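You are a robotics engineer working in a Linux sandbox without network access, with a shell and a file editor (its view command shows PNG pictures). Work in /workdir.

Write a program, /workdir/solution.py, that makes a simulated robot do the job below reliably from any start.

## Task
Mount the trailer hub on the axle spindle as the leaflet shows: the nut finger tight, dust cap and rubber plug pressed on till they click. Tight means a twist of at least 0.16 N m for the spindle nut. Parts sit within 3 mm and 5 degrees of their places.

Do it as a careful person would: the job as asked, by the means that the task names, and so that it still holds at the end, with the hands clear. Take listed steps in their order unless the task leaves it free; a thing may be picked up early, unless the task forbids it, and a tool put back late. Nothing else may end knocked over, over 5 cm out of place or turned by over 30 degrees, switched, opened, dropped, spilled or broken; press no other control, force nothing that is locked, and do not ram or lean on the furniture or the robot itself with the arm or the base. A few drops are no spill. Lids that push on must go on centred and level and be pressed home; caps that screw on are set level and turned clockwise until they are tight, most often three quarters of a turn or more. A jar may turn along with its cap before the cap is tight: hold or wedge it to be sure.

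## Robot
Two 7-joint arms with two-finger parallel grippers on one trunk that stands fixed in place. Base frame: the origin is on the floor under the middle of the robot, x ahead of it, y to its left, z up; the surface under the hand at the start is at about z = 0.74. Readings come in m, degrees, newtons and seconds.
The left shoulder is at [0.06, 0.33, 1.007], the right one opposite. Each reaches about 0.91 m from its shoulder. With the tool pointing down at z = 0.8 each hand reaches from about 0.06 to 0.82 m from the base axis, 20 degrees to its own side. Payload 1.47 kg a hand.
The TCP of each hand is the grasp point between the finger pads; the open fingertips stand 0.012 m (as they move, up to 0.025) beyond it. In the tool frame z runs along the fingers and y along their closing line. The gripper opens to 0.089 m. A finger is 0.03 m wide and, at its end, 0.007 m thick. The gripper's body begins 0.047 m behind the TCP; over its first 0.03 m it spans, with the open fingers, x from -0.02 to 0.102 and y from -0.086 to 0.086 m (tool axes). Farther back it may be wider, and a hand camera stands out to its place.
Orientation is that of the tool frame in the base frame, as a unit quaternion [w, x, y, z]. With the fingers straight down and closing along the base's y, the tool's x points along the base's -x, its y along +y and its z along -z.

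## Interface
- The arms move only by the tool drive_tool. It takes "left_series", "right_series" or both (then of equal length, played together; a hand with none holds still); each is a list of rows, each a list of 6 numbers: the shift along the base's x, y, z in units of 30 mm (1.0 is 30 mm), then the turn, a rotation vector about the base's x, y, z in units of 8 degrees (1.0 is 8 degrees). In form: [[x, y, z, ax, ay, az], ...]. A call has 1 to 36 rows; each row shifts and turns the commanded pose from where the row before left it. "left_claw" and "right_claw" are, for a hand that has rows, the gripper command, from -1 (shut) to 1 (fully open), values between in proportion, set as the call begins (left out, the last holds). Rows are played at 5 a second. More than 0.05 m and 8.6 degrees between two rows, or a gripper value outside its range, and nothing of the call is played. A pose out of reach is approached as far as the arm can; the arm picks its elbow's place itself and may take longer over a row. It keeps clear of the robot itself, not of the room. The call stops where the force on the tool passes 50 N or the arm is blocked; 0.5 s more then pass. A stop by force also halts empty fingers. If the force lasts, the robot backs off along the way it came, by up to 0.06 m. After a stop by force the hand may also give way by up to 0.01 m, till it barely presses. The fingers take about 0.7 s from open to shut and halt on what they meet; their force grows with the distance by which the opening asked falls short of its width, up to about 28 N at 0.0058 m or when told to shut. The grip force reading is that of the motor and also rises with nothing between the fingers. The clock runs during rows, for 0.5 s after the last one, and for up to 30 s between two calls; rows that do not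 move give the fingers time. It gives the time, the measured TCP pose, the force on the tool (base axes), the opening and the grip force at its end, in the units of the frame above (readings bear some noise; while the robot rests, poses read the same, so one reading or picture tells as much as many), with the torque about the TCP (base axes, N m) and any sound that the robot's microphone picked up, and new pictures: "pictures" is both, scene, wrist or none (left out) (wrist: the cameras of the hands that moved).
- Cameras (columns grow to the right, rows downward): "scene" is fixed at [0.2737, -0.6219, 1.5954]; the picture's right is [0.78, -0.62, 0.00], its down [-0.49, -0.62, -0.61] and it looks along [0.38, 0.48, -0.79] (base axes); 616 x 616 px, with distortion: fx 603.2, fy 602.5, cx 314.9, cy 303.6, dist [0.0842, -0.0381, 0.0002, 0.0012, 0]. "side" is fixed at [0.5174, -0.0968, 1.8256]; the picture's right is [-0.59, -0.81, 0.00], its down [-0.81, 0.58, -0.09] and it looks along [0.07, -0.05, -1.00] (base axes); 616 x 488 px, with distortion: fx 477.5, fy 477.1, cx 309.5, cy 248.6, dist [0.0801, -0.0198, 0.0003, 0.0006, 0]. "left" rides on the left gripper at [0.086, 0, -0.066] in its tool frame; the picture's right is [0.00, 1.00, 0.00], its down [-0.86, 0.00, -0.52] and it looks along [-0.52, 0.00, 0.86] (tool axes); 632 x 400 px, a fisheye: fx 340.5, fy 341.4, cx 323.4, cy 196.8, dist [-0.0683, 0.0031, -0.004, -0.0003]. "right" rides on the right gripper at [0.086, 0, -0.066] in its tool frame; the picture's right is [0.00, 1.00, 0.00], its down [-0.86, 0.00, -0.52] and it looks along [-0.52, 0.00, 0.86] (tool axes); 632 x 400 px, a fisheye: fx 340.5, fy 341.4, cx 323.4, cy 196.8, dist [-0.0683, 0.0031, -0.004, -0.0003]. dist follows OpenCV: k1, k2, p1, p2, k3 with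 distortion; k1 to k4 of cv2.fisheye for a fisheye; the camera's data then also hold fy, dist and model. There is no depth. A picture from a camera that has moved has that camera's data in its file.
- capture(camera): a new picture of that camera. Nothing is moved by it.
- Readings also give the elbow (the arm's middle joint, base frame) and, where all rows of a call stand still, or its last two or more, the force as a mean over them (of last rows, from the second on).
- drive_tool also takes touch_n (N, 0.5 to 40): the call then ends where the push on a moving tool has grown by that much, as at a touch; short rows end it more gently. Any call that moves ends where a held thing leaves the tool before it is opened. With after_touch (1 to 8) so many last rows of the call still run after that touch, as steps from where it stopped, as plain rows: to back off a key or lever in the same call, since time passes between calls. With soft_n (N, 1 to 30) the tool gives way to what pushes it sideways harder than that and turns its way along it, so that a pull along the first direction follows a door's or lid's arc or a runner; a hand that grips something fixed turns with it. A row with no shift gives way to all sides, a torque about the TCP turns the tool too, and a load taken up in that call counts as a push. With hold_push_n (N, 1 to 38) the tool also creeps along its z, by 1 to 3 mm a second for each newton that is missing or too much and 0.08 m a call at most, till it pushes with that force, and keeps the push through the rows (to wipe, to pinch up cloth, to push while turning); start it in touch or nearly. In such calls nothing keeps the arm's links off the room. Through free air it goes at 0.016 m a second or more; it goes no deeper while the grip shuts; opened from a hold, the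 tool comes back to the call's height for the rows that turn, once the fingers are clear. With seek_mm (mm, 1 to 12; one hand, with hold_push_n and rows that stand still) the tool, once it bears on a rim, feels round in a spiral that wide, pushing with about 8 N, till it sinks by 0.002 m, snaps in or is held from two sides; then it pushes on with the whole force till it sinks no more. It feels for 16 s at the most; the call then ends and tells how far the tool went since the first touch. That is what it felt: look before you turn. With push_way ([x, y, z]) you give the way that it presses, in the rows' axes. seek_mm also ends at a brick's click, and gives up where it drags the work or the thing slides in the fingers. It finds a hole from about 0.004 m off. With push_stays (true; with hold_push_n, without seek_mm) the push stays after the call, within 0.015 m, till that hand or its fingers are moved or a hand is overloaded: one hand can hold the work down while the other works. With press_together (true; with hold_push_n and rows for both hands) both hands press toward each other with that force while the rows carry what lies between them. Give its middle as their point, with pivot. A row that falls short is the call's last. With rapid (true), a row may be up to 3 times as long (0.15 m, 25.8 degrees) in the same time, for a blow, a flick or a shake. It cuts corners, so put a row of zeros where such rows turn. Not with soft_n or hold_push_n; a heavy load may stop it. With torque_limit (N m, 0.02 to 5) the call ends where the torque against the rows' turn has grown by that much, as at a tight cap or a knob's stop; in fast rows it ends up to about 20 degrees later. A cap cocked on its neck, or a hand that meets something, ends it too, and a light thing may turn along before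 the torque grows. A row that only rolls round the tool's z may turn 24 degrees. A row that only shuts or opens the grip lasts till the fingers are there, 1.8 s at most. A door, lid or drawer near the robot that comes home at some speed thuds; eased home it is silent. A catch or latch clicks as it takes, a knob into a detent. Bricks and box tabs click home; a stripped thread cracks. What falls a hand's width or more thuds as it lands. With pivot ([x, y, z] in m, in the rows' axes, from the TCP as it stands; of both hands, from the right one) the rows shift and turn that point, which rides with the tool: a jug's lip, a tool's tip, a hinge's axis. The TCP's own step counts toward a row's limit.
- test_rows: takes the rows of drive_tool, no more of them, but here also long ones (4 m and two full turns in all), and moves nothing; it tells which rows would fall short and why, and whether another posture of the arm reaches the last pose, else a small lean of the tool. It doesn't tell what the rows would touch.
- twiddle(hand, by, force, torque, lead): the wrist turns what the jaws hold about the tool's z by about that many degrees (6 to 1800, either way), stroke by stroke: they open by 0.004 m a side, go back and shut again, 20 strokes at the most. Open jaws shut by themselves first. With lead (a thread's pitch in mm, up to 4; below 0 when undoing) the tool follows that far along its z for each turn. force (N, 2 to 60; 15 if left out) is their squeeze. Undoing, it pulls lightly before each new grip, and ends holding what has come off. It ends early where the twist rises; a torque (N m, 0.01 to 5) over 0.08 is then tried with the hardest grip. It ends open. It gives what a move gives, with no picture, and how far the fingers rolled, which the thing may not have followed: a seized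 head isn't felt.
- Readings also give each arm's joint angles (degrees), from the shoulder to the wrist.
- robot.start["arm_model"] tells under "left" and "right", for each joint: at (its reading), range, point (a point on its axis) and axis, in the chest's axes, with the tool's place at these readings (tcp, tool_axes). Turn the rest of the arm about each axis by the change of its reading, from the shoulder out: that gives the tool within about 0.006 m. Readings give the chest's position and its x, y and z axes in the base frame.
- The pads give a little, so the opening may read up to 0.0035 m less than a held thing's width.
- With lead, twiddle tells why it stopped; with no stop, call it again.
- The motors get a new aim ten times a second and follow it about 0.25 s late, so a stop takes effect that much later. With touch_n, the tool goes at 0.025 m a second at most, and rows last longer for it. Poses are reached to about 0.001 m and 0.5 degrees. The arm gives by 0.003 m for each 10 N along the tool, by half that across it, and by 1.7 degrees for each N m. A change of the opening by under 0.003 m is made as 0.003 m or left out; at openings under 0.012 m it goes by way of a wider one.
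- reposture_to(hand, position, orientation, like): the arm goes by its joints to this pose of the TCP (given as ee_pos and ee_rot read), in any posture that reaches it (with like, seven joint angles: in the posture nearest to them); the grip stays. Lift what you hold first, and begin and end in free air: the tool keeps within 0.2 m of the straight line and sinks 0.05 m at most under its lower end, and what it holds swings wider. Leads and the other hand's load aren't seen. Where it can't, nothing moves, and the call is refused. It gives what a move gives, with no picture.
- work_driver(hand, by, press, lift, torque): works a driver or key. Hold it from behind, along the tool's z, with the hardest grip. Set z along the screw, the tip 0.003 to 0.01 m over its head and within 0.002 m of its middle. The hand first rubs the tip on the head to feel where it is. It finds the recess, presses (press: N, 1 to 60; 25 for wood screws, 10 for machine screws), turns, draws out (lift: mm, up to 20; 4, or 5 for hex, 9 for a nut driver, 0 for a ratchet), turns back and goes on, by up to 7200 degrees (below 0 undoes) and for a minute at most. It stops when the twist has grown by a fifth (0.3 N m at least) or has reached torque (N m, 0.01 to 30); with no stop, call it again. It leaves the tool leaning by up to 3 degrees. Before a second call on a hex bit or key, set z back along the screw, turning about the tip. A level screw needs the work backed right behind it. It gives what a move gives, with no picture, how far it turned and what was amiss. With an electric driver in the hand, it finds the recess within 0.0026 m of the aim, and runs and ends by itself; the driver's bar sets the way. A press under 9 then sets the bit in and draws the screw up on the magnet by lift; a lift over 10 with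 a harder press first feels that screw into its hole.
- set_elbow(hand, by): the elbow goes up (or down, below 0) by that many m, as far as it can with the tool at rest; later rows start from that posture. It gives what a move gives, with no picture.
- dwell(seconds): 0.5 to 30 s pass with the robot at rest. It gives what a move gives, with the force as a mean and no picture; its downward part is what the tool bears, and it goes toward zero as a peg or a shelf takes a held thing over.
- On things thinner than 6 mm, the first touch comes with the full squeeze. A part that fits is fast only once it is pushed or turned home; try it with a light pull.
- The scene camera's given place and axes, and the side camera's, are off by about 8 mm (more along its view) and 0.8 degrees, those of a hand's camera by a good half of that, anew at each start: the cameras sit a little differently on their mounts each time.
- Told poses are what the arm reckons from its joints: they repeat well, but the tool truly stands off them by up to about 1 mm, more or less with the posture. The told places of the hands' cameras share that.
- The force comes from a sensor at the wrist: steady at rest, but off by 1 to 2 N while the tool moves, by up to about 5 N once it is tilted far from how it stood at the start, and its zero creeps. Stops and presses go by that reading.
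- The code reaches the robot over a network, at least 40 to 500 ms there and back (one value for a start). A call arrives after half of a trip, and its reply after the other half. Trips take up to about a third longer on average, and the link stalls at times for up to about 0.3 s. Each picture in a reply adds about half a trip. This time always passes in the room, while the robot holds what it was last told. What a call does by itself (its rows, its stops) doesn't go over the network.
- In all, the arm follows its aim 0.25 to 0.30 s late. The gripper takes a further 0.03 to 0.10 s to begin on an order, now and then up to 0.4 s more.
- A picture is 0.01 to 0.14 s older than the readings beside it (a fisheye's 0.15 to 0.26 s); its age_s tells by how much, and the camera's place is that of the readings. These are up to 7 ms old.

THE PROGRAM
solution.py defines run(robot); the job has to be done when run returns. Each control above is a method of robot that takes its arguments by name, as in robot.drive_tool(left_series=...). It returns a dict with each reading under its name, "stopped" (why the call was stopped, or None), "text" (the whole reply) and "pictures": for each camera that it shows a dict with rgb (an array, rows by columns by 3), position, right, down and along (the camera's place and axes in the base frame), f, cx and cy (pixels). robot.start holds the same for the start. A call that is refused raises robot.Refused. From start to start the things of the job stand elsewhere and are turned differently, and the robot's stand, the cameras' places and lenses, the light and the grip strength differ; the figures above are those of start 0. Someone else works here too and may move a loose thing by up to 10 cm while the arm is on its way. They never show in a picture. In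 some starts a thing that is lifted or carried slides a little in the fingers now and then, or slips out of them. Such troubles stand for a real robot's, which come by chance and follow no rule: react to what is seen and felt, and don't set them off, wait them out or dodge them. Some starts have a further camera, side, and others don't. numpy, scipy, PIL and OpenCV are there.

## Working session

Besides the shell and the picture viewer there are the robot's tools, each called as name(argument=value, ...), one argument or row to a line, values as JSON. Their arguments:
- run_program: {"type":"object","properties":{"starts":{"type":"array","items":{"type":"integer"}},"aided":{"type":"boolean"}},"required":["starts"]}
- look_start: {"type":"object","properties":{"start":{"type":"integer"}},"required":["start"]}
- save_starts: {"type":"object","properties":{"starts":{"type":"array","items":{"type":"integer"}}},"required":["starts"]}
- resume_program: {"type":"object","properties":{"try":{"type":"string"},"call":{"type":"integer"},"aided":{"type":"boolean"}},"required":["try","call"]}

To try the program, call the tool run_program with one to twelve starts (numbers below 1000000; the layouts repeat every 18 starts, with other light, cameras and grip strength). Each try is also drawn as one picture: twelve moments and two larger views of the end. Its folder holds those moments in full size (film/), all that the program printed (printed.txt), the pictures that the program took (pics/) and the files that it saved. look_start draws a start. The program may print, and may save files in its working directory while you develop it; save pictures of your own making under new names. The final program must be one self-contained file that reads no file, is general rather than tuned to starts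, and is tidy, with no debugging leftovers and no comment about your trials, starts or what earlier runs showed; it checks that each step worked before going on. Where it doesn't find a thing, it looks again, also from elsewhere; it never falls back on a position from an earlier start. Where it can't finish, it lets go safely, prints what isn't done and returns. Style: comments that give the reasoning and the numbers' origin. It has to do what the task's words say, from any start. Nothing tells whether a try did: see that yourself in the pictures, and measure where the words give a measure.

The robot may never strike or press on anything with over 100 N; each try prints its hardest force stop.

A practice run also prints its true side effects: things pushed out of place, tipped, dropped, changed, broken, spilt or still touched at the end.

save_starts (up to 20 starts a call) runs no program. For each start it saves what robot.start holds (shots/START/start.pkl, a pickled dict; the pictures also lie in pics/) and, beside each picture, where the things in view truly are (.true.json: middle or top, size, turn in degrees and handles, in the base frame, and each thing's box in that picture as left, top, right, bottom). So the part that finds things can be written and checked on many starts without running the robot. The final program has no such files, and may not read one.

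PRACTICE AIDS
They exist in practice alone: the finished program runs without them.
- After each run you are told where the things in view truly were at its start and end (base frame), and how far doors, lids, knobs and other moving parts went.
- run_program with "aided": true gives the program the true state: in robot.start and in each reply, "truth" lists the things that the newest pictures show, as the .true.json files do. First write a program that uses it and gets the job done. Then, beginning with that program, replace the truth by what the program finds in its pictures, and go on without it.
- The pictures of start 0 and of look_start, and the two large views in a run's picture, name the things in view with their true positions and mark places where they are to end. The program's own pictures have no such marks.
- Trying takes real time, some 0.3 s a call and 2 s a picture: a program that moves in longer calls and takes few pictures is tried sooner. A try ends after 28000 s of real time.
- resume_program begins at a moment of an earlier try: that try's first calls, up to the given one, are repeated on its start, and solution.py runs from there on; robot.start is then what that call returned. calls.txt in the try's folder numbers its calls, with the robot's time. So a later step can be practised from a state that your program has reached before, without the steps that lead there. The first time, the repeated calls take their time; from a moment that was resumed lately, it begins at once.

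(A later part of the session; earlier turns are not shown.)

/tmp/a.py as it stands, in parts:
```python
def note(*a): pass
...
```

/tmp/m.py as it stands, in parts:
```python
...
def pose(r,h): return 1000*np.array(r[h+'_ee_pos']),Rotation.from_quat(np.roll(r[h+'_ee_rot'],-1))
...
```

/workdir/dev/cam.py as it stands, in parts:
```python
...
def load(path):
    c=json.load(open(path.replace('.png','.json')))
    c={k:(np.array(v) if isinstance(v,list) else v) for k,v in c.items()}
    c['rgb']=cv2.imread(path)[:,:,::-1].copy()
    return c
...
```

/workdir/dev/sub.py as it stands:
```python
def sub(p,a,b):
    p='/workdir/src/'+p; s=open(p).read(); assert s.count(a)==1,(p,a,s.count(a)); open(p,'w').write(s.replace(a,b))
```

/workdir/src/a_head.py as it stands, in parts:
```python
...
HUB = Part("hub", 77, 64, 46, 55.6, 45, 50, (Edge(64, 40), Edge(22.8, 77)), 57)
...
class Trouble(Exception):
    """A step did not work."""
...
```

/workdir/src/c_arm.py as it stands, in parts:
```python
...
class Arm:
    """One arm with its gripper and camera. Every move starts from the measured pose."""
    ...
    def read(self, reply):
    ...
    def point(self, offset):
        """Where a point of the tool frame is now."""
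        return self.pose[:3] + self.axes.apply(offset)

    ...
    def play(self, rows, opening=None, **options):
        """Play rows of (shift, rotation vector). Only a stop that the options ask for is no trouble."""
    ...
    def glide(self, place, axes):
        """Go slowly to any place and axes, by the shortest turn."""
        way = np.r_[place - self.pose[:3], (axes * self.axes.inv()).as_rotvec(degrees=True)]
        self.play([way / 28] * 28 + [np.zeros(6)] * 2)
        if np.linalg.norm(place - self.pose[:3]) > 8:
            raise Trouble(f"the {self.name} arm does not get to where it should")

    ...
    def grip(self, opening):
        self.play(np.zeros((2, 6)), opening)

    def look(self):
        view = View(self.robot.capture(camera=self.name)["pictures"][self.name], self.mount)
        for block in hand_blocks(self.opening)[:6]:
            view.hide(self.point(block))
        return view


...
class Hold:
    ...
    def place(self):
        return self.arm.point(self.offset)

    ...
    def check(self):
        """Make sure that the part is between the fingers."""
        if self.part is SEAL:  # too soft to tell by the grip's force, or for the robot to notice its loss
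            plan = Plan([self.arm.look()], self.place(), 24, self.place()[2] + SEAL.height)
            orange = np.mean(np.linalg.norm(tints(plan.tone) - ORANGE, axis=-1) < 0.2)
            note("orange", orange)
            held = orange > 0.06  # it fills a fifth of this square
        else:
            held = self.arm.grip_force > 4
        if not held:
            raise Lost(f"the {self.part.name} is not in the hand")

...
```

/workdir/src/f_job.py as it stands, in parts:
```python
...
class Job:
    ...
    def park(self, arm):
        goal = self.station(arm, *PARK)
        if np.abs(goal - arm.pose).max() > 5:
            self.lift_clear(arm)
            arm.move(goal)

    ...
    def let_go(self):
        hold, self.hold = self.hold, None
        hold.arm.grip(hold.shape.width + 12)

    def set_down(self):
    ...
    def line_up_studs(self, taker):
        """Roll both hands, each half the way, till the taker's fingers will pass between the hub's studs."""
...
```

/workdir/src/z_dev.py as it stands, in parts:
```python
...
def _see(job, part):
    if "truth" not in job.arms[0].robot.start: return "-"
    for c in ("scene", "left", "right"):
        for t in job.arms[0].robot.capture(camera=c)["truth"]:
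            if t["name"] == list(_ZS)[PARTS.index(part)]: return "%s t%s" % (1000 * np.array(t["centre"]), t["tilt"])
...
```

```bash
cd /workdir && cat src/f_job.py
```

```text
# ---------------------------------------------------------------- the job

# Views that cover one arm's half of the table: x, y (to its own side), z, turn, pitch. At pitch -25
# the camera looks about straight down; the others give the calibration its different angles.
SURVEY = ((420, 200, 1000, 45, 0), (500, 250, 980, 100, 0), (360, 480, 980, 150, -25), (620, 480, 980, 165, -25),
          (620, 120, 980, 190, -25), (380, 140, 980, 190, -25), (550, 280, 960, 185, 12), (500, 350, 980, 270, 0))
SECOND_LOOK = (30, -70, -15, 20, 0)  # every other sweep is shifted so, to see behind things
PARK = (340, 440, 1040, 180, 0)
PARKED_JOINTS = (-21, -35, 0, 136, 0, 79, 0)  # the elbow straight above the line from shoulder to hand

# Heights of the underside below which a part has got past what it could rest on too early: the
# spindle's tip or shoulder, the seal (for the hub), the nut (retainer) or the hub's rim (cap).
CAUGHT = {SEAL: 100, LARGE: 100, HUB: 50.5, SMALL: 122, WASHER: 133, NUT: 141, RETAINER: 137.5, CAP: 121, PLUG: 162}


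class Job:
    def __init__(self, robot):
        self.arms = [Arm(robot, "right"), Arm(robot, "left")]
        self.bench = self.planner = self.hold = None
        self.wedged = False  # the last try at an awkward grip has failed
        self.play = {}  # how far each mounted part sits off the spindle's axis

    # ---- keeping the arms out of trouble

    def other(self, arm):
        return self.arms[1 - self.arms.index(arm)]

    def station(self, arm, x, y, z, turn, pitch):
        place = np.array([x, arm.side * y, z], float)
        return np.r_[place, arm.yaw_for(place, turn), pitch]

    def lift_clear(self, arm):
        if self.bench:
            arm.rise(self.bench.high() + 25)

    def park(self, arm):
        goal = self.station(arm, *PARK)
        if np.abs(goal - arm.pose).max() > 5:
            self.lift_clear(arm)
            arm.move(goal)

    def use(self, arm):
        """Get the other arm out of the way, and this one over all that stands on the table."""
        self.park(self.other(arm))
        self.lift_clear(arm)
        if arm.twist() > 50:  # left to drift on, the first joint would run out of range
            note("ease", arm.name, arm.joints)
            self.park(arm)
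            arm.untwist(PARKED_JOINTS)
            note("eased", arm.joints)

    # ---- getting to know the bench

    def sweep(self, arm, attempt):
        self.use(arm)
        views = []
        for station in np.array(SURVEY) + attempt % 2 * np.array(SECOND_LOOK):
            arm.move(arm.within_reach(self.station(arm, *station)), Arm.FULL_OPENING)
            views.append(arm.look())
        return views

    def look_round(self, arm, place, z, turns):
        """Views of a place from the sides that the last joint gives, the nearest side first."""
        views = []
        for turn in turns[::1 if arm.turn_for(arm.pose, arm.pose[3]) < 180 else -1]:
            arm.move(arm.within_reach(np.r_[place[:2], z, arm.yaw_for(place, turn), 0]), Arm.FULL_OPENING)
            views.append(arm.look())
        return views

    def survey(self, attempt):
        views, heights = [], []
        for arm in self.arms:
            own = self.sweep(arm, attempt)
            arm.mount, height = calibrate(own, 740.0)  # the table's height as the task gives it
            views += own
            heights.append(height)
        self.bench = Bench(views, np.mean(heights))
        self.planner = Planner(self.bench, self.arms)
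        for arm in self.arms[::-1]:
            if arm.spare_reach(np.r_[self.bench.spindle + (0, 0, SPINDLE_TOP + 30), 0, 0]) > -35:
                self.sight_spindle(arm)

    def sight_spindle(self, arm):
        """Measure the spindle's tip with this arm, whose reckoning is off by up to 1 mm in its own way.

        The views go round the tip by the last joint alone, so the camera's error cancels in their
        mean. What each is off from the mean is that error, just where a held part will be.
        """
        self.use(arm)
        arm.spindle = self.bench.spindle.copy()
        if self.planner.above(arm) is not None:
            arm.spindle[2] = self.touch(arm, arm.spindle + (0, 0, SPINDLE_TOP)) - SPINDLE_TOP
            self.lift_clear(arm)
        views = self.look_round(arm, arm.spindle, arm.spindle[2] + SPINDLE_TOP + 30, (45, 135, 225, 315))
        fits = [trace([view], arm.spindle, [Edge(SPINDLE_TIP_RADIUS, SPINDLE_TOP)]) for view in views]
        if min(fit.share for fit in fits) < 0.3:
            raise Trouble("the spindle's tip is not seen well")
        arm.spindle = np.mean([fit.place for fit in fits], 0)
        errors = [view.told_axes @ (arm.spindle - fit.place) for view, fit in zip(views, fits)]
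        note("spindle", arm.name, self.bench.spindle, arm.spindle, np.mean(errors, 0), np.std(errors, 0), min(fit.share for fit in fits))
        arm.mount = arm.mount + np.r_[np.mean(errors, 0), 0, 0, 0]
        note("mount", arm.name, list(arm.mount.round(3)))

    def touch(self, arm, top):
        """Come down on a top with shut fingers; returns its height."""
        tips = (0, 0, fingertip(0))
        arm.move(self.planner.above(arm), opening=0)
        arm.settle(top + (0, 0, 6), tips)
        if not arm.lower(11, touch=4, stride=1):
            raise Trouble("nothing is felt on the spindle")
        return arm.point(tips)[2]

    def search(self, part, attempt):
        """Look for a part all over the table, first with the hand nearer to where it was."""
        bench, views, tried = self.bench, [], []
        for arm in sorted(self.arms, key=lambda arm: abs(arm.pose[1])):
            views += self.sweep(arm, attempt)
            bench.update_all(views)
            if part in bench.loose:
                return True
            for spot in bench.strays(views, part):
                if all(apart(spot, other) > 15 for other in tried) and self.examine(part, spot):
                    return True
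                tried.append(spot)
        flange = at_height(bench.spindle[:2] + 52 * heading(np.arange(0, 360, 45)), bench.table + HUB.seat + FLANGE_TOP)
        return HUB in bench.mounted and self.examine(part, *flange)

    def examine(self, part, *spots):
        """See from three sides whether a fallen part lies near one of these spots, and how."""
        bench, middle = self.bench, np.mean(spots, 0)
        arm = min(self.arms, key=lambda arm: apart(arm.shoulder, middle))
        self.use(arm)
        views = self.look_round(arm, middle, bench.high() + 25, (70, 180, 290))
        if spots[0][2] == bench.table:
            bench.hide_stack(views)
        poses = [pose for pose in (pose_of(part, views, spot) for spot in spots) if pose]
        if poses:
            bench.handled.add(part)
            bench.record(part, views, *max(poses, key=lambda pose: pose[1].share))
            note("examined", part.name, bench.loose[part].shape is part, bench.loose[part].place, tilt(bench.loose[part].axis), "err", _err(part, bench.loose[part].place, arm))
        return bool(poses)

    # ---- handling

    def approach(self, part):
        """Go over a part and look at it and round it, till all lies as was thought."""
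        bench = self.bench
        for _ in range(5):
            hold, pose = self.planner.choose(part)
            note("choose", part.name, hold.arm.name, pose, hold.neat, hold.offset, hold.pitch)
            arm, before = hold.arm, dict(bench.loose)
            self.use(arm)
            arm.move(hold.over(pose, bench.high()), hold.gape())
            view = arm.look()
            if part not in bench.update([view], before[part].place, 150) and part not in bench.handled:
                del bench.loose[part]
                raise Trouble(f"the {part.name} is no longer where it was")
            if all(bench.lies_at(other, lying.place) for other, lying in before.items()):
                return hold, pose[3], view
        raise Trouble(f"the {part.name} does not lie still")

    def pick(self, part):
        hold, yaw, view = self.approach(part)
        arm, lying = hold.arm, self.bench.loose.pop(part)  # if this fails, it has to be found anew
        hover = UP * (lying.top() - lying.place[2] - hold.bite + 18)
        arm.move(hold.pose_for(lying.place + hover, yaw, lying.axis))
        views = [view, arm.look()]
        fit = trace(views, lying.place, hold.shape.bold_edges(), lying.axis, sink=1)
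        note("traced", lying.place, fit.place, fit.share, "err", _err(part, fit.place, arm))
        if fit.share < 0.3:
            raise Trouble(f"the {part.name} is no longer where it was")
        place = at_height(fit.place, lying.place[2])
        if part in (NUT, HUB) and hold.neat:
            step = 60 if part is NUT else 90
            yaw += (yaw_of(part, views, place) + hold.yaw - yaw + step / 2) % step - step / 2
            arm.move(hold.pose_for(place + hover, yaw))
        arm.settle(place + hover - 12 * UP, hold.offset)
        self.take(hold, place)

    def take(self, hold, place):
        """Come down round a part from just above it, and grip it."""
        arm = hold.arm
        self.bench.handled.add(hold.part)
        # The seal and the washer are so thin that the fingertips go on till they feel the table.
        # They swing lower as they shut, so they rise by as much first.
        thin = hold.neat and hold.shape.bite <= 0 and place[2] == self.bench.table
        swing = fingertip(hold.shape.squeeze) - fingertip(hold.gape())
        try:
            arm.lower(hold.place()[2] - place[2] + thin * (swing + 3))
            if thin:
                arm.play([[0, 0, swing, 0, 0, 0]])
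            if hold.place()[2] > place[2] + 2.5:
                raise Trouble(f"the fingers met something on their way down to the {hold.part.name}")
            arm.grip(hold.shape.squeeze)
            hold.offset = arm.offset_of(place) * (1, 0, 1)  # the fingers centre it
            note("gripped", arm.opening, arm.grip_force, hold.offset)
            hold.check()
        except Trouble:
            arm.grip(hold.gape())
            raise
        self.hold = hold

    def drag(self, part):
        """Draw a part into the open with the shut fingertips on it: their rubber grips better than the table."""
        arm, pose, shift = self.planner.way_to_drag(part)
        note("drag", part.name, arm.name, pose, shift)
        lying = self.bench.loose.pop(part)
        self.use(arm)
        arm.move(np.r_[pose[:2], self.bench.high() + 25, pose[3:]], opening=0)
        arm.move(np.r_[pose[:2], lying.top() + 35, pose[3:]])
        if arm.lower(arm.pose[2] - pose[2] + 8, touch=3):
            arm.play([np.r_[shift / 10, 0, 0, 0]] * 10, hold_push_n=5, push_way=[0, 0, -1])
            arm.play([[0, 0, 10, 0, 0, 0]] * 2)
        if not self.examine(part, at_height(lying.place + shift, self.bench.table)):
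            raise Trouble(f"the {part.name} has not followed the fingers")

    def carry(self, goal):
        for pose in self.planner.way_over_table(self.hold, goal):
            self.hold.arm.move(pose, stride=25)

    def let_go(self):
        hold, self.hold = self.hold, None
        hold.arm.grip(hold.shape.width + 12)

    def set_down(self):
        hold, bench, arm = self.hold, self.bench, self.hold.arm
        pose = self.planner.way_to_free_spot(hold)
        note("spot", pose)
        self.carry(pose)
        arm.move(hold.over(pose, bench.low()), stride=25)
        arm.lower(bench.low() - bench.table + 10)  # on to the touch: the hub's weight stretches the arm by 5 mm
        place = hold.place()
        if place[2] > bench.table + 14:  # more than a slide in the fingers would explain
            bench.felt.append(block(place, place[2], 50))
            arm.move(hold.over(pose, bench.low()))
            raise Trouble(f"something lies where the {hold.part.name} was to go")
        self.let_go()
        if hold.neat:
            bench.loose[hold.part] = Lying(at_height(place, bench.table), arm.pose[3] - hold.yaw, hold.shape, UP)
        elif not self.examine(hold.part, at_height(place, bench.table)):
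            raise Trouble(f"the {hold.part.name} is not where it was set down")

    def turn_over(self):
        """Pass a part that is upside down to the other hand, which takes it from the other end.

        The hands point at each other across the robot's front, rolled so that their fingers mesh.
        The hub's flange keeps them apart, so there both shut upright, which bears its weight best.
        """
        hold, part = self.hold, self.hold.part
        giver, taker = hands = hold.arm, self.other(hold.arm)
        taken = self.planner.grasp(taker, part, UPSIDE_DOWN[part] if hold.shape is part else part)
        taken.yaw = 45
        meeting = np.array([450, 0, self.bench.high() + 100])
        giver.move(hold.over(giver.pose, self.bench.high()), stride=25)
        giver.move(self.station(giver, 450, 230, meeting[2], 180, 0), stride=25)
        hold.measure()
        taker.move(self.station(taker, 450, 230, meeting[2], 180, 0), taken.gape())
        starts = [(arm.pose[:3], arm.axes) for arm in hands]
        try:
            offsets = hold.offset, taken.offset + (0, 0, 80 - part.height)
            for arm, offset, roll in zip(hands, offsets, (90, 90) if part is HUB else (45, 135)):
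                axes = Rotation.from_euler("zxy", [arm.side * 90, arm.side * 90, roll], degrees=True)
                arm.glide(meeting - axes.apply(offset), axes)
                note("swung", arm.name, arm.pose, arm.joints)
            if part is HUB and taken.shape is HUB:
                self.line_up_studs(taker)
            for share in (0.9, 1):
                gap = hold.place() - taker.point(taken.offset - (0, 0, part.height))
                taker.play([np.r_[gap * (1, share, 1) / 5, 0, 0, 0]] * 5)
            note("meet", _see(self, part), giver.pose[:3], taker.pose[:3])
            taker.grip(taken.shape.squeeze)
            note("handover", taker.opening, taker.grip_force, taker.force, giver.force)
            taken.check()
            self.let_go()
            self.hold = taken
        finally:  # whatever has happened, the empty hand leaves first and both come upright again
            for arm, start in sorted(zip(hands, starts), key=lambda pair: pair[0] is self.hold.arm):
                if arm is not self.hold.arm:
                    arm.play([[0, arm.side * 15, 0, 0, 0, 0]] * 4)
                note("back", _see(self, part), taker.pose[:3])
                arm.glide(*start)
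        note("back", _see(self, part), taker.pose[:3], giver.joints, taker.joints)
        self.park(giver)

    def line_up_studs(self, taker):
        """Roll both hands, each half the way, till the taker's fingers will pass between the hub's studs."""
        giver, axis = self.hold.arm, taker.axes.apply(-UP)
        foot = self.hold.place() - HUB.height * axis
        stud = lean_of(axis).apply(at_height(heading(yaw_of(HUB, [taker.look().squared(axis, foot)], foot)), 0))
        x, y, _ = taker.axes.inv().apply(stud)
        roll = np.degrees(np.arctan2(y, x)) % 90 - 45
        note("studs", roll)
        for arm in (giver, taker):  # they face each other, so the same roll turns them opposite ways
            arm.glide(arm.pose[:3], arm.axes * Rotation.from_euler("z", roll / 2, degrees=True))

    def fetch(self, part):
        """Get a part into a hand that can put it on; returns the pose for that."""
        for _ in range(7):
            if not any(self.planner.ways_to_pick(part)):
                # Awkward grips and drags take turns, so that one that fails is not tried over and over.
                self.wedged = not self.wedged and any(self.planner.ways_to_free(part))
                if not self.wedged:
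                    self.drag(part)
                    continue
            self.pick(part)
            self.wedged = False
            if self.hold.shape is not part and self.hold.neat and self.hold.pitch == 0:
                self.turn_over()
            pose = self.planner.way_onto_spindle(self.hold)[1]
            if pose is not None:
                return pose
            self.set_down()
        raise Trouble(f"no hand can bring the {part.name} to the spindle")

    def make_room(self):
        """Move the parts that the mounted hub would shut in."""
        for part in PARTS[PARTS.index(HUB) + 1:]:
            if part in self.bench.loose and min([way[0] for way in self.planner.ways_to_pick(part, PARTS[:3])] + [99]) > 12:
                self.pick(part)
                self.set_down()

    # ---- mounting

    def foot(self, part, arm):
        """The axis for a part. The cap goes on the hub and the plug in the cap, wherever their play has left these."""
        return arm.spindle + self.play.get({CAP: HUB, PLUG: CAP}.get(part), 0)

    def put_on(self):
        hold, bench = self.hold, self.bench
        arm, part, foot = hold.arm, hold.part, self.foot(hold.part, hold.arm)
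        hold.measure()
        arm.settle(at_height(foot, bench.high() - 11), hold.offset)
        note("settled", hold.place() - foot)
        for attempt in range(3):
            if attempt == 2 and part is not PLUG:  # rubber would drag the cap along
                arm.play(np.zeros((10, 6)), hold_push_n=6, seek_mm=4, push_way=[0, 0, -1])
                arm.play([[0, 0, 4, 0, 0, 0]])  # takes the push off: the arm gives 0.7 mm a newton
            # The palm, 47 mm behind the TCP, would meet the spindle's tip before the seal and the
            # large bearing are home, so these slide down the last 3 cm by themselves.
            arm.lower(min(hold.place()[2] - foot[2] - part.seat + 8, arm.pose[2] + 44 - foot[2] - SPINDLE_TOP))
            note("lowered", hold.place() - foot, arm.force)
            if hold.place()[2] - foot[2] > CAUGHT[part]:
                hold.measure()  # it may have slid down in the fingers
            if hold.place()[2] - foot[2] < CAUGHT[part]:
                self.let_go()
                return self.tighten(arm) if part is NUT else None
        raise Trouble(f"the {part.name} does not go on")

    def tighten(self, arm):
        """Run the nut down and twist it to 0.25 N m, half as much again as the task's 0.16."""
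        tips = (0, 0, fingertip(NUT.width))
        for _ in range(6):
            # Two turns of 1.5 mm a call; the fingertips follow the nut but stay off the washer.
            stop = arm.call("twiddle", hand=arm.name, by=720, force=20, torque=0.25, lead=1.5)
            note("twiddle", arm.point(tips) - arm.spindle, stop)
            if "rose to the torque" in (stop or ""):
                return
            arm.lower(min(arm.point(tips)[2] - arm.spindle[2] - NUT.seat - 6, 3))
        raise Trouble("the nut does not get tight")

    def press(self, part, arm, place):
        """Press the cap or the plug on in steps of 3.4 N, till it has clicked and has borne 25 N; says if it clicked."""
        self.touch(arm, place + (0, 0, part.height))
        before, rows, clicked = arm.force.copy(), [], "snap" in arm.heard
        while len(rows) < 24 and not (clicked and (arm.force - before)[2] > 25):
            # The tool gives sideways by 0.15 mm a newton, which is taken back lest it drag the part.
            rows += [[*(0.15 * (arm.force - before)[:2]), -1.5, 0, 0, 0]] * 2
            arm.play(rows[-2:])
            clicked |= "snap" in arm.heard
            note("press", arm.pose[:3] - arm.spindle, arm.force - before) if "snap" in arm.heard else 0
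        arm.play(-np.array(rows[::-1]))  # the arm's aim has gone far below the tool: back the way it came
        return clicked

    def inspect(self, part, arm):
        """Where the part is on the spindle, seen from two sides."""
        self.use(arm)
        views = self.look_round(arm, arm.spindle, self.bench.high() + 25, (90, 270))
        edges = part.edges[part is NUT:]  # the spindle fills the nut's bore
        fit = max((trace(views, arm.spindle + (0, 0, part.seat + dz), edges, sink=2, lean=3, blur=0.3, reach=4)
                   for dz in (0, 4, 8, 12)), key=lambda fit: fit.share)
        plan_at = cache(lambda height: Plan(views, fit.place, part.radius + 8, fit.place[2] + height))
        score = plan_at(0).near(likeness(part, plan_at), fit.place)
        note("inspect", part.name, fit.place - self.foot(part, arm) - (0, 0, part.seat), tilt(fit.axis), fit.share, score, "err", _err(part, fit.place, arm))
        if score < 0.17:  # from 0.25 up where the part is there; what lies under it scores 0.15 at most
            raise Trouble(f"the {part.name} is not seen on the spindle")
        return fit

    def sits(self, part, arm, fit):
        """Whether a part is within the task's 3 mm and 5 degrees. The plug's stem must be in its hole."""
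        off = fit.place - self.foot(part, arm) - (0, 0, part.seat)
        return abs(off[2]) < 3 and tilt(fit.axis) < 4 and np.hypot(*off[:2]) < (1.4 if part is PLUG else 3)

    def reseat(self, part, arm, fit):
        """Take a part that sits amiss on the spindle, and put it on afresh."""
        if part in (SEAL, LARGE, HUB):
            raise Trouble(f"the {part.name} is stuck on the spindle")
        hold = self.planner.grasp(arm, part, part)
        # Fingers that shut along the way it leans bring it level.
        across = np.degrees(np.arctan2(fit.axis[1], fit.axis[0])) + 90
        yaw = arm.yaw_for(arm.spindle, 90 + (arm.turn_for(arm.spindle, across) - 90) % 180)
        pose = hold.pose_for(fit.place, yaw)
        arm.move(hold.over(pose, self.bench.high()), hold.gape())
        arm.settle(fit.place + UP * (part.height - part.bite + 6), hold.offset)
        self.take(hold, fit.place)
        if part is NUT:  # it may have caught the thread, so it is not pulled at
            self.let_go()
            return self.tighten(arm)
        arm.move(hold.over(pose, self.bench.high()), stride=25)
        self.put_on()

    def finish(self, part):
        """Check that a part sits in its place, and press it on if it is one that clicks."""
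        arms = [arm for arm in self.arms if self.planner.above(arm) is not None]
        arm = min(arms, key=lambda arm: apart(arm.pose, arm.spindle))
        fast = part not in (CAP, PLUG)
        for _ in range(6):
            fit = self.inspect(part, arm)
            if self.sits(part, arm, fit):
                if fast:
                    self.play[part] = (fit.place - arm.spindle) * (1, 1, 0)
                    return self.bench.mounted.append(part)
                fast = self.press(part, arm, fit.place)
                if fast:
                    continue
                fit = self.inspect(part, arm)
            if fast and part in (CAP, PLUG):
                break
            self.reseat(part, arm, fit)
        raise Trouble(f"the {part.name} does not sit in its place")

    def mount(self, part, attempt):
        """Mount a part from wherever it is: in a hand, on the table, or on the spindle already."""
        if self.hold:
            self.set_down()
        if part is HUB:
            self.make_room()
        if part in self.bench.loose or self.search(part, attempt):
            self.carry(self.fetch(part))
            self.put_on()
        self.finish(part)

    def persist(self, step, attempts):
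        """Try a step till it works; it is told how many attempts have failed."""
        for attempt in range(attempts):
            try:
                return step(attempt)
            except Trouble as trouble:
                note("TROUBLE", trouble)
                if isinstance(trouble, Lost) and self.hold:
                    self.let_go()
                if attempt == attempts - 1:
                    raise

    def withdraw(self, attempt):
        """Leave nothing in the hands, and take them away from the work."""
        if self.hold and attempt < 2:
            self.set_down()
        elif self.hold:  # no way to a free spot: lower it where it is
            self.hold.arm.lower(self.hold.place()[2] - self.bench.table + 10, stride=10)
            self.let_go()
        for arm in self.arms:
            self.park(arm)


def run(robot):
    job = Job(robot)
    try:
        job.persist(job.survey, 3)
        for part in PARTS:
            job.persist(partial(job.mount, part), 7)
        print("All parts are mounted.")
    except Trouble as trouble:
        left = PARTS[len(job.bench.mounted):] if job.bench else PARTS
        print(f"Not done, as {trouble}. Still to be mounted:", ", ".join(part.name for part in left))
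    try:
        job.persist(job.withdraw, 4)
    except Trouble as trouble:
        print("The hands are not clear:", trouble)
```

```bash
cd /workdir && cat dev/sub.py && rm -rf src_v4 && cp -r src src_v4 && python3 - <<'E'
import sys; sys.path.insert(0,'dev')
from sub import sub
f='src/f_job.py'
s=open(f).read()
a=s.index("        starts = [(arm.pose[:3], arm.axes) for arm in hands]")
b=s.index("    def line_up_studs")
s=s[:a]+'''        self.swung = {arm: (arm.pose[:3], arm.axes) for arm in hands}
        offsets = hold.offset, taken.offset + (0, 0, 80 - part.height)
        for arm, offset, roll in zip(hands, offsets, (90, 90) if part is HUB else (45, 135)):
            axes = Rotation.from_euler("zxy", [arm.side * 90, arm.side * 90, roll], degrees=True)
            arm.glide(meeting - axes.apply(offset), axes)
            note("swung", arm.name, arm.pose, arm.joints)
        if part is HUB and taken.shape is HUB:
            self.line_up_studs(taker)
        for share in (0.9, 1):
            gap = hold.place() - taker.point(taken.offset - (0, 0, part.height))
            taker.play([np.r_[gap * (1, share, 1) / 5, 0, 0, 0]] * 5)
        note("meet", _see(self, part), giver.pose[:3], taker.pose[:3])
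        taker.grip(taken.shape.squeeze)
        note("handover", taker.opening, taker.grip_force, taker.force, giver.force)
        taken.check()
        self.let_go()
        self.hold = taken
        self.swing_back()
        note("back", _see(self, part), taker.pose[:3], giver.joints, taker.joints)
        self.park(giver)

    def swing_back(self):
        """Bring the hands that point at each other upright again, an empty one first."""
        holder = self.hold and self.hold.arm
        for arm in sorted(self.swung, key=lambda arm: arm is holder):
            if arm is not holder:
                arm.play([[0, arm.side * 15, 0, 0, 0, 0]] * 4, Arm.FULL_OPENING if holder is None else None)
            arm.glide(*self.swung[arm])
            del self.swung[arm]

'''+s[b:]
open(f,'w').write(s)
sub(f,'''        self.wedged = False  # the last try at an awkward grip has failed
''','''        self.wedged = False  # the last try at an awkward grip has failed
        self.swung = {}  # for each hand that points sideways, the upright place and axes it came from
''')
sub(f,'''        if self.hold:
            self.set_down()
        if part is HUB:''','''        self.swing_back()
        if self.hold:
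            self.set_down()
        if part is HUB:''')
sub(f,'''        if self.hold and attempt < 2:
            self.set_down()''','''        self.swing_back()
        if self.hold and attempt < 2:
            self.set_down()''')
E
grep -n "XDROP\|TROUBLE\|handover\|studs\|meet\|back\|gripped\|held" runs/024_start142/log.txt | cut -c1-200 | head -70
```

```text
def sub(p,a,b):
    p='/workdir/src/'+p; s=open(p).read(); assert s.count(a)==1,(p,a,s.count(a)); open(p,'w').write(s.replace(a,b))
16:64 gripped 46.00 2.10 [-0.08  0.   24.52]
18:72 XDROP grease seal r 68 z 99 spindle [ 608.25 -179.75] -> [ 579. -242.  754.] t0
19:72 TROUBLE x
27:105 gripped 45.60 2.20 [-1.03  0.   23.  ]
34:129 gripped 45.20 2.10 [-0.45  0.   24.72]
37:135 TROUBLE the grease seal is not in the hand
44:169 gripped 45.60 2.00 [ 0.1   0.   24.22]
52:196 gripped 52.00 27.40 [-0.11  0.   24.82]
55:205 XDROP large bearing r 176 z 92 spindle [ 608.25 -179.75] -> None
56:205 TROUBLE x
64:238 gripped 50.40 17.00 [-0.63 -0.   25.02]
65:243 held large bearing 50.40 17.00 [ 0.1  -0.84  0.  ] 0.85 err -
71:265 gripped 55.60 27.70 [-0.13 -0.   72.92]
72:274 XDROP hub r 29 z 165 spindle [ 608.25 -179.75] -> None
73:274 TROUBLE x
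79:308 gripped 66.40 27.60 [-0.05 -0.   67.22]
80:311 held hub 65.60 24.80 [ 0.38 -1.33  4.  ] 0.61 err -
83:315 studs -14.59
84:322 meet None [ 450.   -70.1 1004. ] [ 450.1   -2.  1005. ]
85:323 handover 56.00 27.70 [1.6 4.6 2.8] [  0.2  -0.2 -16.7]
86:328 back None [ 450.5   -1.8 1005. ]
87:332 back None [ 450.5   -1.8 1005. ]
88:   333 [play<glide] heard: thud / stopped in row 9 (left hand): the held thing left the tool; the commanded pose is now the measured one
90:334 TROUBLE a part slipped out of the left hand
91:336 TROUBLE the left arm refuses: row 1 steps farther than a row can; nothing moved
92:336 TROUBLE the left arm refuses: row 1 steps farther than a row can; nothing moved
93:336 TROUBLE the left arm refuses: row 1 steps farther than a row can; nothing moved
94:336 TROUBLE the left arm refuses: row 1 steps farther than a row can; nothing moved
95:336 TROUBLE the left arm refuses: row 1 steps farther than a row can; nothing moved
96:336 TROUBLE the left arm refuses: row 1 steps farther than a row can; nothing moved
97:336 TROUBLE the left arm refuses: row 1 steps farther than a row can; nothing moved
98:336 TROUBLE the left arm refuses: row 1 steps farther than a row can; nothing moved
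99:336 TROUBLE the left arm refuses: row 1 steps farther than a row can; nothing movedTraceback (most recent call last):
  File "<stdin>", line 39, in <module>
  File "/workdir/dev/sub.py", line 2, in sub
    p='/workdir/src/'+p; s=open(p).read(); assert s.count(a)==1,(p,a,s.count(a)); open(p,'w').write(s.replace(a,b))
                           ~~~~^^^
FileNotFoundError: [Errno 2] No such file or directory: '/workdir/src/src/f_job.py'
```

```bash
cd /workdir && python3 - <<'E'
import sys; sys.path.insert(0,'dev')
from sub import sub
f='f_job.py'
sub(f,'''        self.wedged = False  # the last try at an awkward grip has failed
''','''        self.wedged = False  # the last try at an awkward grip has failed
        self.swung = {}  # for each hand that points sideways, the upright place and axes it came from
''')
sub(f,'''        if self.hold:
            self.set_down()
        if part is HUB:''','''        self.swing_back()
        if self.hold:
            self.set_down()
        if part is HUB:''')
sub(f,'''        if self.hold and attempt < 2:
            self.set_down()''','''        self.swing_back()
        if self.hold and attempt < 2:
            self.set_down()''')
E
sed -n 18,50p runs/024_start142/log.txt | cut -c1-220; python3 - <<'E'
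import pickle
c=pickle.load(open('/workdir/runs/024_start142/calls.pkl','rb'))
for n,nm,who,kw,r in c:
    if 126<=n<=137 or 320<=n<=334:
        print(n,nm,who[1:4],[ (k,r.get(k)) for k in ('right_ee_pos','right_grip_width','left_ee_pos','left_grip_width','left_grasp_force','left_contact_force','left_moment')])
E
```

```text
72 XDROP grease seal r 68 z 99 spindle [ 608.25 -179.75] -> [ 579. -242.  754.] t0
72 TROUBLE x
89 stray [ 577. -243.] 0.33142036
89 stray [865. 229.] 0.30989957
89 stray [949. 279.] 0.28120518
95 pose grease seal [ 577.   -243.    739.58] [(True, 0.65, array([ 578.16, -240.7 ,  750.4 ]), 1, 0.84), (True, 0.62, array([ 578.21, -240.7 ,  750.4 ]), 1, 0.82), (True, 0.57, array([ 579.63, -237.99,  746.19]), 16, 0.
95 examined grease seal True [ 578.16 -240.7   750.4 ] 0.58 err [ 1.5 -0.1 -0.4] t0
95 choose grease seal right [ 578.15 -240.7   771.72 -155.38    0.  ] False [ 0.01  0.   21.32] 0.20
99 traced [ 578.16 -240.7   750.4 ] [ 577.65 -240.63  749.86] 0.90 err [-0.6 -1.8  0.1] t0
105 gripped 45.60 2.20 [-1.03  0.   23.  ]
106 orange 0.18
106 spot [ 561.11 -350.    762.57 -180.      0.2 ]
118 pose grease seal [ 560.68 -351.05  739.58] [(True, 0.66, array([ 561.53, -348.89,  740.49]), 1, 0.86), (True, 0.61, array([ 561.53, -348.88,  740.48]), 1, 0.84), (True, 0.56, array([ 561.27, -348.28,  740.11]), 6, 0.
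118 examined grease seal True [ 561.53 -348.89  739.58] 0.00 err [-0.5  1.8  0.4] t0
118 choose grease seal right [ 561.53 -348.89  762.9  -180.      0.  ] True [ 0.    0.   23.32] 0
122 traced [ 561.03 -348.39  739.58] [ 561.3  -348.86  740.1 ] 0.95 err [-1.7 -1.1 -0.1] t0
129 gripped 45.20 2.10 [-0.45  0.   24.72]
130 orange 0.18
135 orange 0.00
135 TROUBLE the grease seal is not in the hand
152 stray [ 543. -385.] 0.5121951
152 stray [813. 185.] 0.21377331
158 pose grease seal [ 543.   -385.    739.58] [(True, 0.54, array([ 541.95, -385.12,  740.16]), 0, 0.81), (True, 0.54, array([ 541.99, -385.08,  740.16]), 0, 0.81), (True, 0.59, array([ 541.57, -387.68,  737.62]), 18, 0
158 examined grease seal True [ 541.95 -385.12  739.58] 0.00 err [ 1.1 -0.8  0.4] t180
158 choose grease seal right [ 541.95 -385.12  762.9  -190.      0.  ] True [ 0.    0.   23.32] 0
162 traced [ 542.45 -384.62  739.58] [ 541.88 -384.76  739.66] 0.97 err [-1.3 -1.   0.3] t180
169 gripped 45.60 2.00 [ 0.1   0.   24.22]
170 orange 0.24
175 orange 0.24
179 settled [ -0.24   0.34 152.74]
180 lowered [ 0.16  0.44 80.74] [-0.1 -0.6 -0.5]
186 inspect grease seal [-0.17 -0.31  0.11] 1.60 0.63 0.43713057 err -
186 choose large bearing right [ 503.5  132.5  763.9 -130.     0. ] True [ 0.    0.   24.32] 0
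126 drive_tool ['play', 'settle', 'pick'] [('right_ee_pos', [0.562, -0.3487, 0.7767]), ('right_grip_width', 0.0736), ('left_ee_pos', [0.3404, 0.4398, 1.0389]), ('left_grip_width', 0.0888), ('left_grasp_force', 0.0), ('left_contact_force', [0.3, 0.6, -0.4]), ('left_moment', [-0.1, 0.06, 0.0])]
127 drive_tool ['play', 'lower', 'take'] [('right_ee_pos', [0.5618, -0.3485, 0.7575]), ('right_grip_width', 0.0736), ('left_ee_pos', [0.3404, 0.4398, 1.0389]), ('left_grip_width', 0.0888), ('left_grasp_force', 0.1), ('left_contact_force', [0.0, 0.5, -0.6]), ('left_moment', [-0.08, 0.02, 0.0])]
128 drive_tool ['play', 'take', 'pick'] [('right_ee_pos', [0.5612, -0.3483, 0.7635]), ('right_grip_width', 0.0736), ('left_ee_pos', [0.3404, 0.4398, 1.0389]), ('left_grip_width', 0.0888), ('left_grasp_force', 0.1), ('left_contact_force', [0.1, 0.4, -0.5]), ('left_moment', [-0.07, 0.04, 0.0])]
129 drive_tool ['play', 'grip', 'take'] [('right_ee_pos', [0.5618, -0.3484, 0.7643]), ('right_grip_width', 0.0452), ('left_ee_pos', [0.3404, 0.4398, 1.039]), ('left_grip_width', 0.0888), ('left_grasp_force', 0.1), ('left_contact_force', [0.2, 0.5, -0.5]), ('left_moment', [-0.08, 0.05, 0.0])]
130 capture ['check', 'take', 'pick'] [('right_ee_pos', None), ('right_grip_width', None), ('left_ee_pos', None), ('left_grip_width', None), ('left_grasp_force', None), ('left_contact_force', None), ('left_moment', None)]
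131 drive_tool ['play', 'move', 'carry'] [('right_ee_pos', [0.5611, -0.349, 0.8556]), ('right_grip_width', 0.0444), ('left_ee_pos', [0.3404, 0.4398, 1.0389]), ('left_grip_width', 0.0888), ('left_grasp_force', 0.1), ('left_contact_force', [0.0, 0.6, -0.6]), ('left_moment', [-0.09, 0.02, 0.0])]
132 drive_tool ['play', 'move', 'carry'] [('right_ee_pos', [0.5904, -0.2474, 0.8557]), ('right_grip_width', 0.0444), ('left_ee_pos', [0.3404, 0.4398, 1.0389]), ('left_grip_width', 0.0888), ('left_grasp_force', 0.1), ('left_contact_force', [0.3, 0.5, -0.6]), ('left_moment', [-0.07, 0.06, 0.0])]
133 drive_tool ['play', 'move', 'carry'] [('right_ee_pos', [0.5891, -0.2487, 0.9289]), ('right_grip_width', 0.0444), ('left_ee_pos', [0.3404, 0.4398, 1.0389]), ('left_grip_width', 0.0888), ('left_grasp_force', 0.1), ('left_contact_force', [-0.2, 0.4, -0.5]), ('left_moment', [-0.07, -0.01, 0.0])]
134 drive_tool ['play', 'move', 'carry'] [('right_ee_pos', [0.6088, -0.1781, 0.928]), ('right_grip_width', 0.0444), ('left_ee_pos', [0.3403, 0.4399, 1.0389]), ('left_grip_width', 0.0888), ('left_grasp_force', 0.1), ('left_contact_force', [0.1, 0.6, -0.5]), ('left_moment', [-0.09, 0.02, 0.0])]
135 capture ['check', 'measure', 'put_on'] [('right_ee_pos', None), ('right_grip_width', None), ('left_ee_pos', None), ('left_grip_width', None), ('left_grasp_force', None), ('left_contact_force', None), ('left_moment', None)]
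136 drive_tool ['play', 'grip', 'let_go'] [('right_ee_pos', [0.6087, -0.1783, 0.928]), ('right_grip_width', 0.0676), ('left_ee_pos', [0.3404, 0.4398, 1.0389]), ('left_grip_width', 0.0888), ('left_grasp_force', 0.1), ('left_contact_force', [0.0, 0.3, -0.3]), ('left_moment', [-0.06, 0.01, 0.0])]
137 drive_tool ['play', 'move', 'sweep'] [('right_ee_pos', [0.4199, -0.1998, 1.0001]), ('right_grip_width', 0.0884), ('left_ee_pos', [0.3404, 0.4399, 1.0389]), ('left_grip_width', 0.0888), ('left_grasp_force', 0.1), ('left_contact_force', [0.0, -0.3, -0.3]), ('left_moment', [0.04, 0.01, -0.01])]
320 capture ['turn_over', 'fetch', 'mount'] [('right_ee_pos', None), ('right_grip_width', None), ('left_ee_pos', None), ('left_grip_width', None), ('left_grasp_force', None), ('left_contact_force', None), ('left_moment', None)]
321 capture ['turn_over', 'fetch', 'mount'] [('right_ee_pos', None), ('right_grip_width', None), ('left_ee_pos', None), ('left_grip_width', None), ('left_grasp_force', None), ('left_contact_force', None), ('left_moment', None)]
322 capture ['turn_over', 'fetch', 'mount'] [('right_ee_pos', None), ('right_grip_width', None), ('left_ee_pos', None), ('left_grip_width', None), ('left_grasp_force', None), ('left_contact_force', None), ('left_moment', None)]
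323 drive_tool ['play', 'grip', 'turn_over'] [('right_ee_pos', [0.45, -0.0701, 1.0038]), ('right_grip_width', 0.0656), ('left_ee_pos', [0.4505, -0.0018, 1.005]), ('left_grip_width', 0.056), ('left_grasp_force', 27.7), ('left_contact_force', [1.6, 4.6, 2.8]), ('left_moment', [0.35, -0.01, -0.27])]
324 drive_tool ['play', 'grip', 'let_go'] [('right_ee_pos', [0.449, -0.0671, 1.0061]), ('right_grip_width', 0.0808), ('left_ee_pos', [0.4494, -0.0026, 1.0001]), ('left_grip_width', 0.056), ('left_grasp_force', 28.0), ('left_contact_force', [3.2, 1.5, 0.4]), ('left_moment', [0.32, -0.15, -0.23])]
325 drive_tool ['play', 'turn_over', 'fetch'] [('right_ee_pos', [0.4501, -0.1302, 1.0033]), ('right_grip_width', 0.0796), ('left_ee_pos', [0.4496, -0.002, 1.001]), ('left_grip_width', 0.0556), ('left_grasp_force', 28.1), ('left_contact_force', [1.4, 4.6, -8.2]), ('left_moment', [0.69, 0.47, -0.25])]
326 capture ['turn_over', 'fetch', 'mount'] [('right_ee_pos', None), ('right_grip_width', None), ('left_ee_pos', None), ('left_grip_width', None), ('left_grasp_force', None), ('left_contact_force', None), ('left_moment', None)]
327 capture ['turn_over', 'fetch', 'mount'] [('right_ee_pos', None), ('right_grip_width', None), ('left_ee_pos', None), ('left_grip_width', None), ('left_grasp_force', None), ('left_contact_force', None), ('left_moment', None)]
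328 capture ['turn_over', 'fetch', 'mount'] [('right_ee_pos', None), ('right_grip_width', None), ('left_ee_pos', None), ('left_grip_width', None), ('left_grasp_force', None), ('left_contact_force', None), ('left_moment', None)]
329 drive_tool ['play', 'glide', 'turn_over'] [('right_ee_pos', [0.4508, -0.2308, 1.0038]), ('right_grip_width', 0.0796), ('left_ee_pos', [0.4496, -0.002, 1.0009]), ('left_grip_width', 0.0556), ('left_grasp_force', 27.9), ('left_contact_force', [1.7, 4.7, -8.0]), ('left_moment', [0.71, 0.48, -0.3])]
330 capture ['turn_over', 'fetch', 'mount'] [('right_ee_pos', None), ('right_grip_width', None), ('left_ee_pos', None), ('left_grip_width', None), ('left_grasp_force', None), ('left_contact_force', None), ('left_moment', None)]
331 capture ['turn_over', 'fetch', 'mount'] [('right_ee_pos', None), ('right_grip_width', None), ('left_ee_pos', None), ('left_grip_width', None), ('left_grasp_force', None), ('left_contact_force', None), ('left_moment', None)]
332 capture ['turn_over', 'fetch', 'mount'] [('right_ee_pos', None), ('right_grip_width', None), ('left_ee_pos', None), ('left_grip_width', None), ('left_grasp_force', None), ('left_contact_force', None), ('left_moment', None)]
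333 drive_tool ['play', 'glide', 'turn_over'] [('right_ee_pos', [0.4505, -0.2308, 1.0039]), ('right_grip_width', 0.0796), ('left_ee_pos', [0.45, 0.0691, 1.0053]), ('left_grip_width', 0.0448), ('left_grasp_force', 0.1), ('left_contact_force', [1.1, 3.2, 2.4]), ('left_moment', [0.03, 0.04, -0.13])]
334 capture ['call', 'play', 'glide'] [('right_ee_pos', None), ('right_grip_width', None), ('left_ee_pos', None), ('left_grip_width', None), ('left_grasp_force', None), ('left_contact_force', None), ('left_moment', None)]
```

```bash
cd /workdir && python3 - <<'E'
import sys; sys.path.insert(0,'dev')
from sub import sub
f='f_job.py'
sub(f,'''        taken.check()
        self.let_go()
        self.hold = taken
''','''        if not taker.holds():
            raise Trouble(f"the {part.name} has not passed to the other hand")
        self.hold = taken
''')
sub(f,'''                arm.play([[0, arm.side * 15, 0, 0, 0, 0]] * 4, Arm.FULL_OPENING if holder is None else None)
''','''                arm.grip(Arm.FULL_OPENING)
                # It sinks first, as the hub does by some 6 mm when only the other hand bears it.
                arm.play([[0, 0, -6, 0, 0, 0]] + [[0, arm.side * 15, 0, 0, 0, 0]] * 4)
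''')
f='c_arm.py'
sub(f,'''    def look(self):''','''    def holds(self):
        return self.grip_force > 4

    def look(self):''')
sub(f,"held = self.arm.grip_force > 4","held = self.arm.holds()")
E
dev/build.sh
```

```text
1564 solution.py
```

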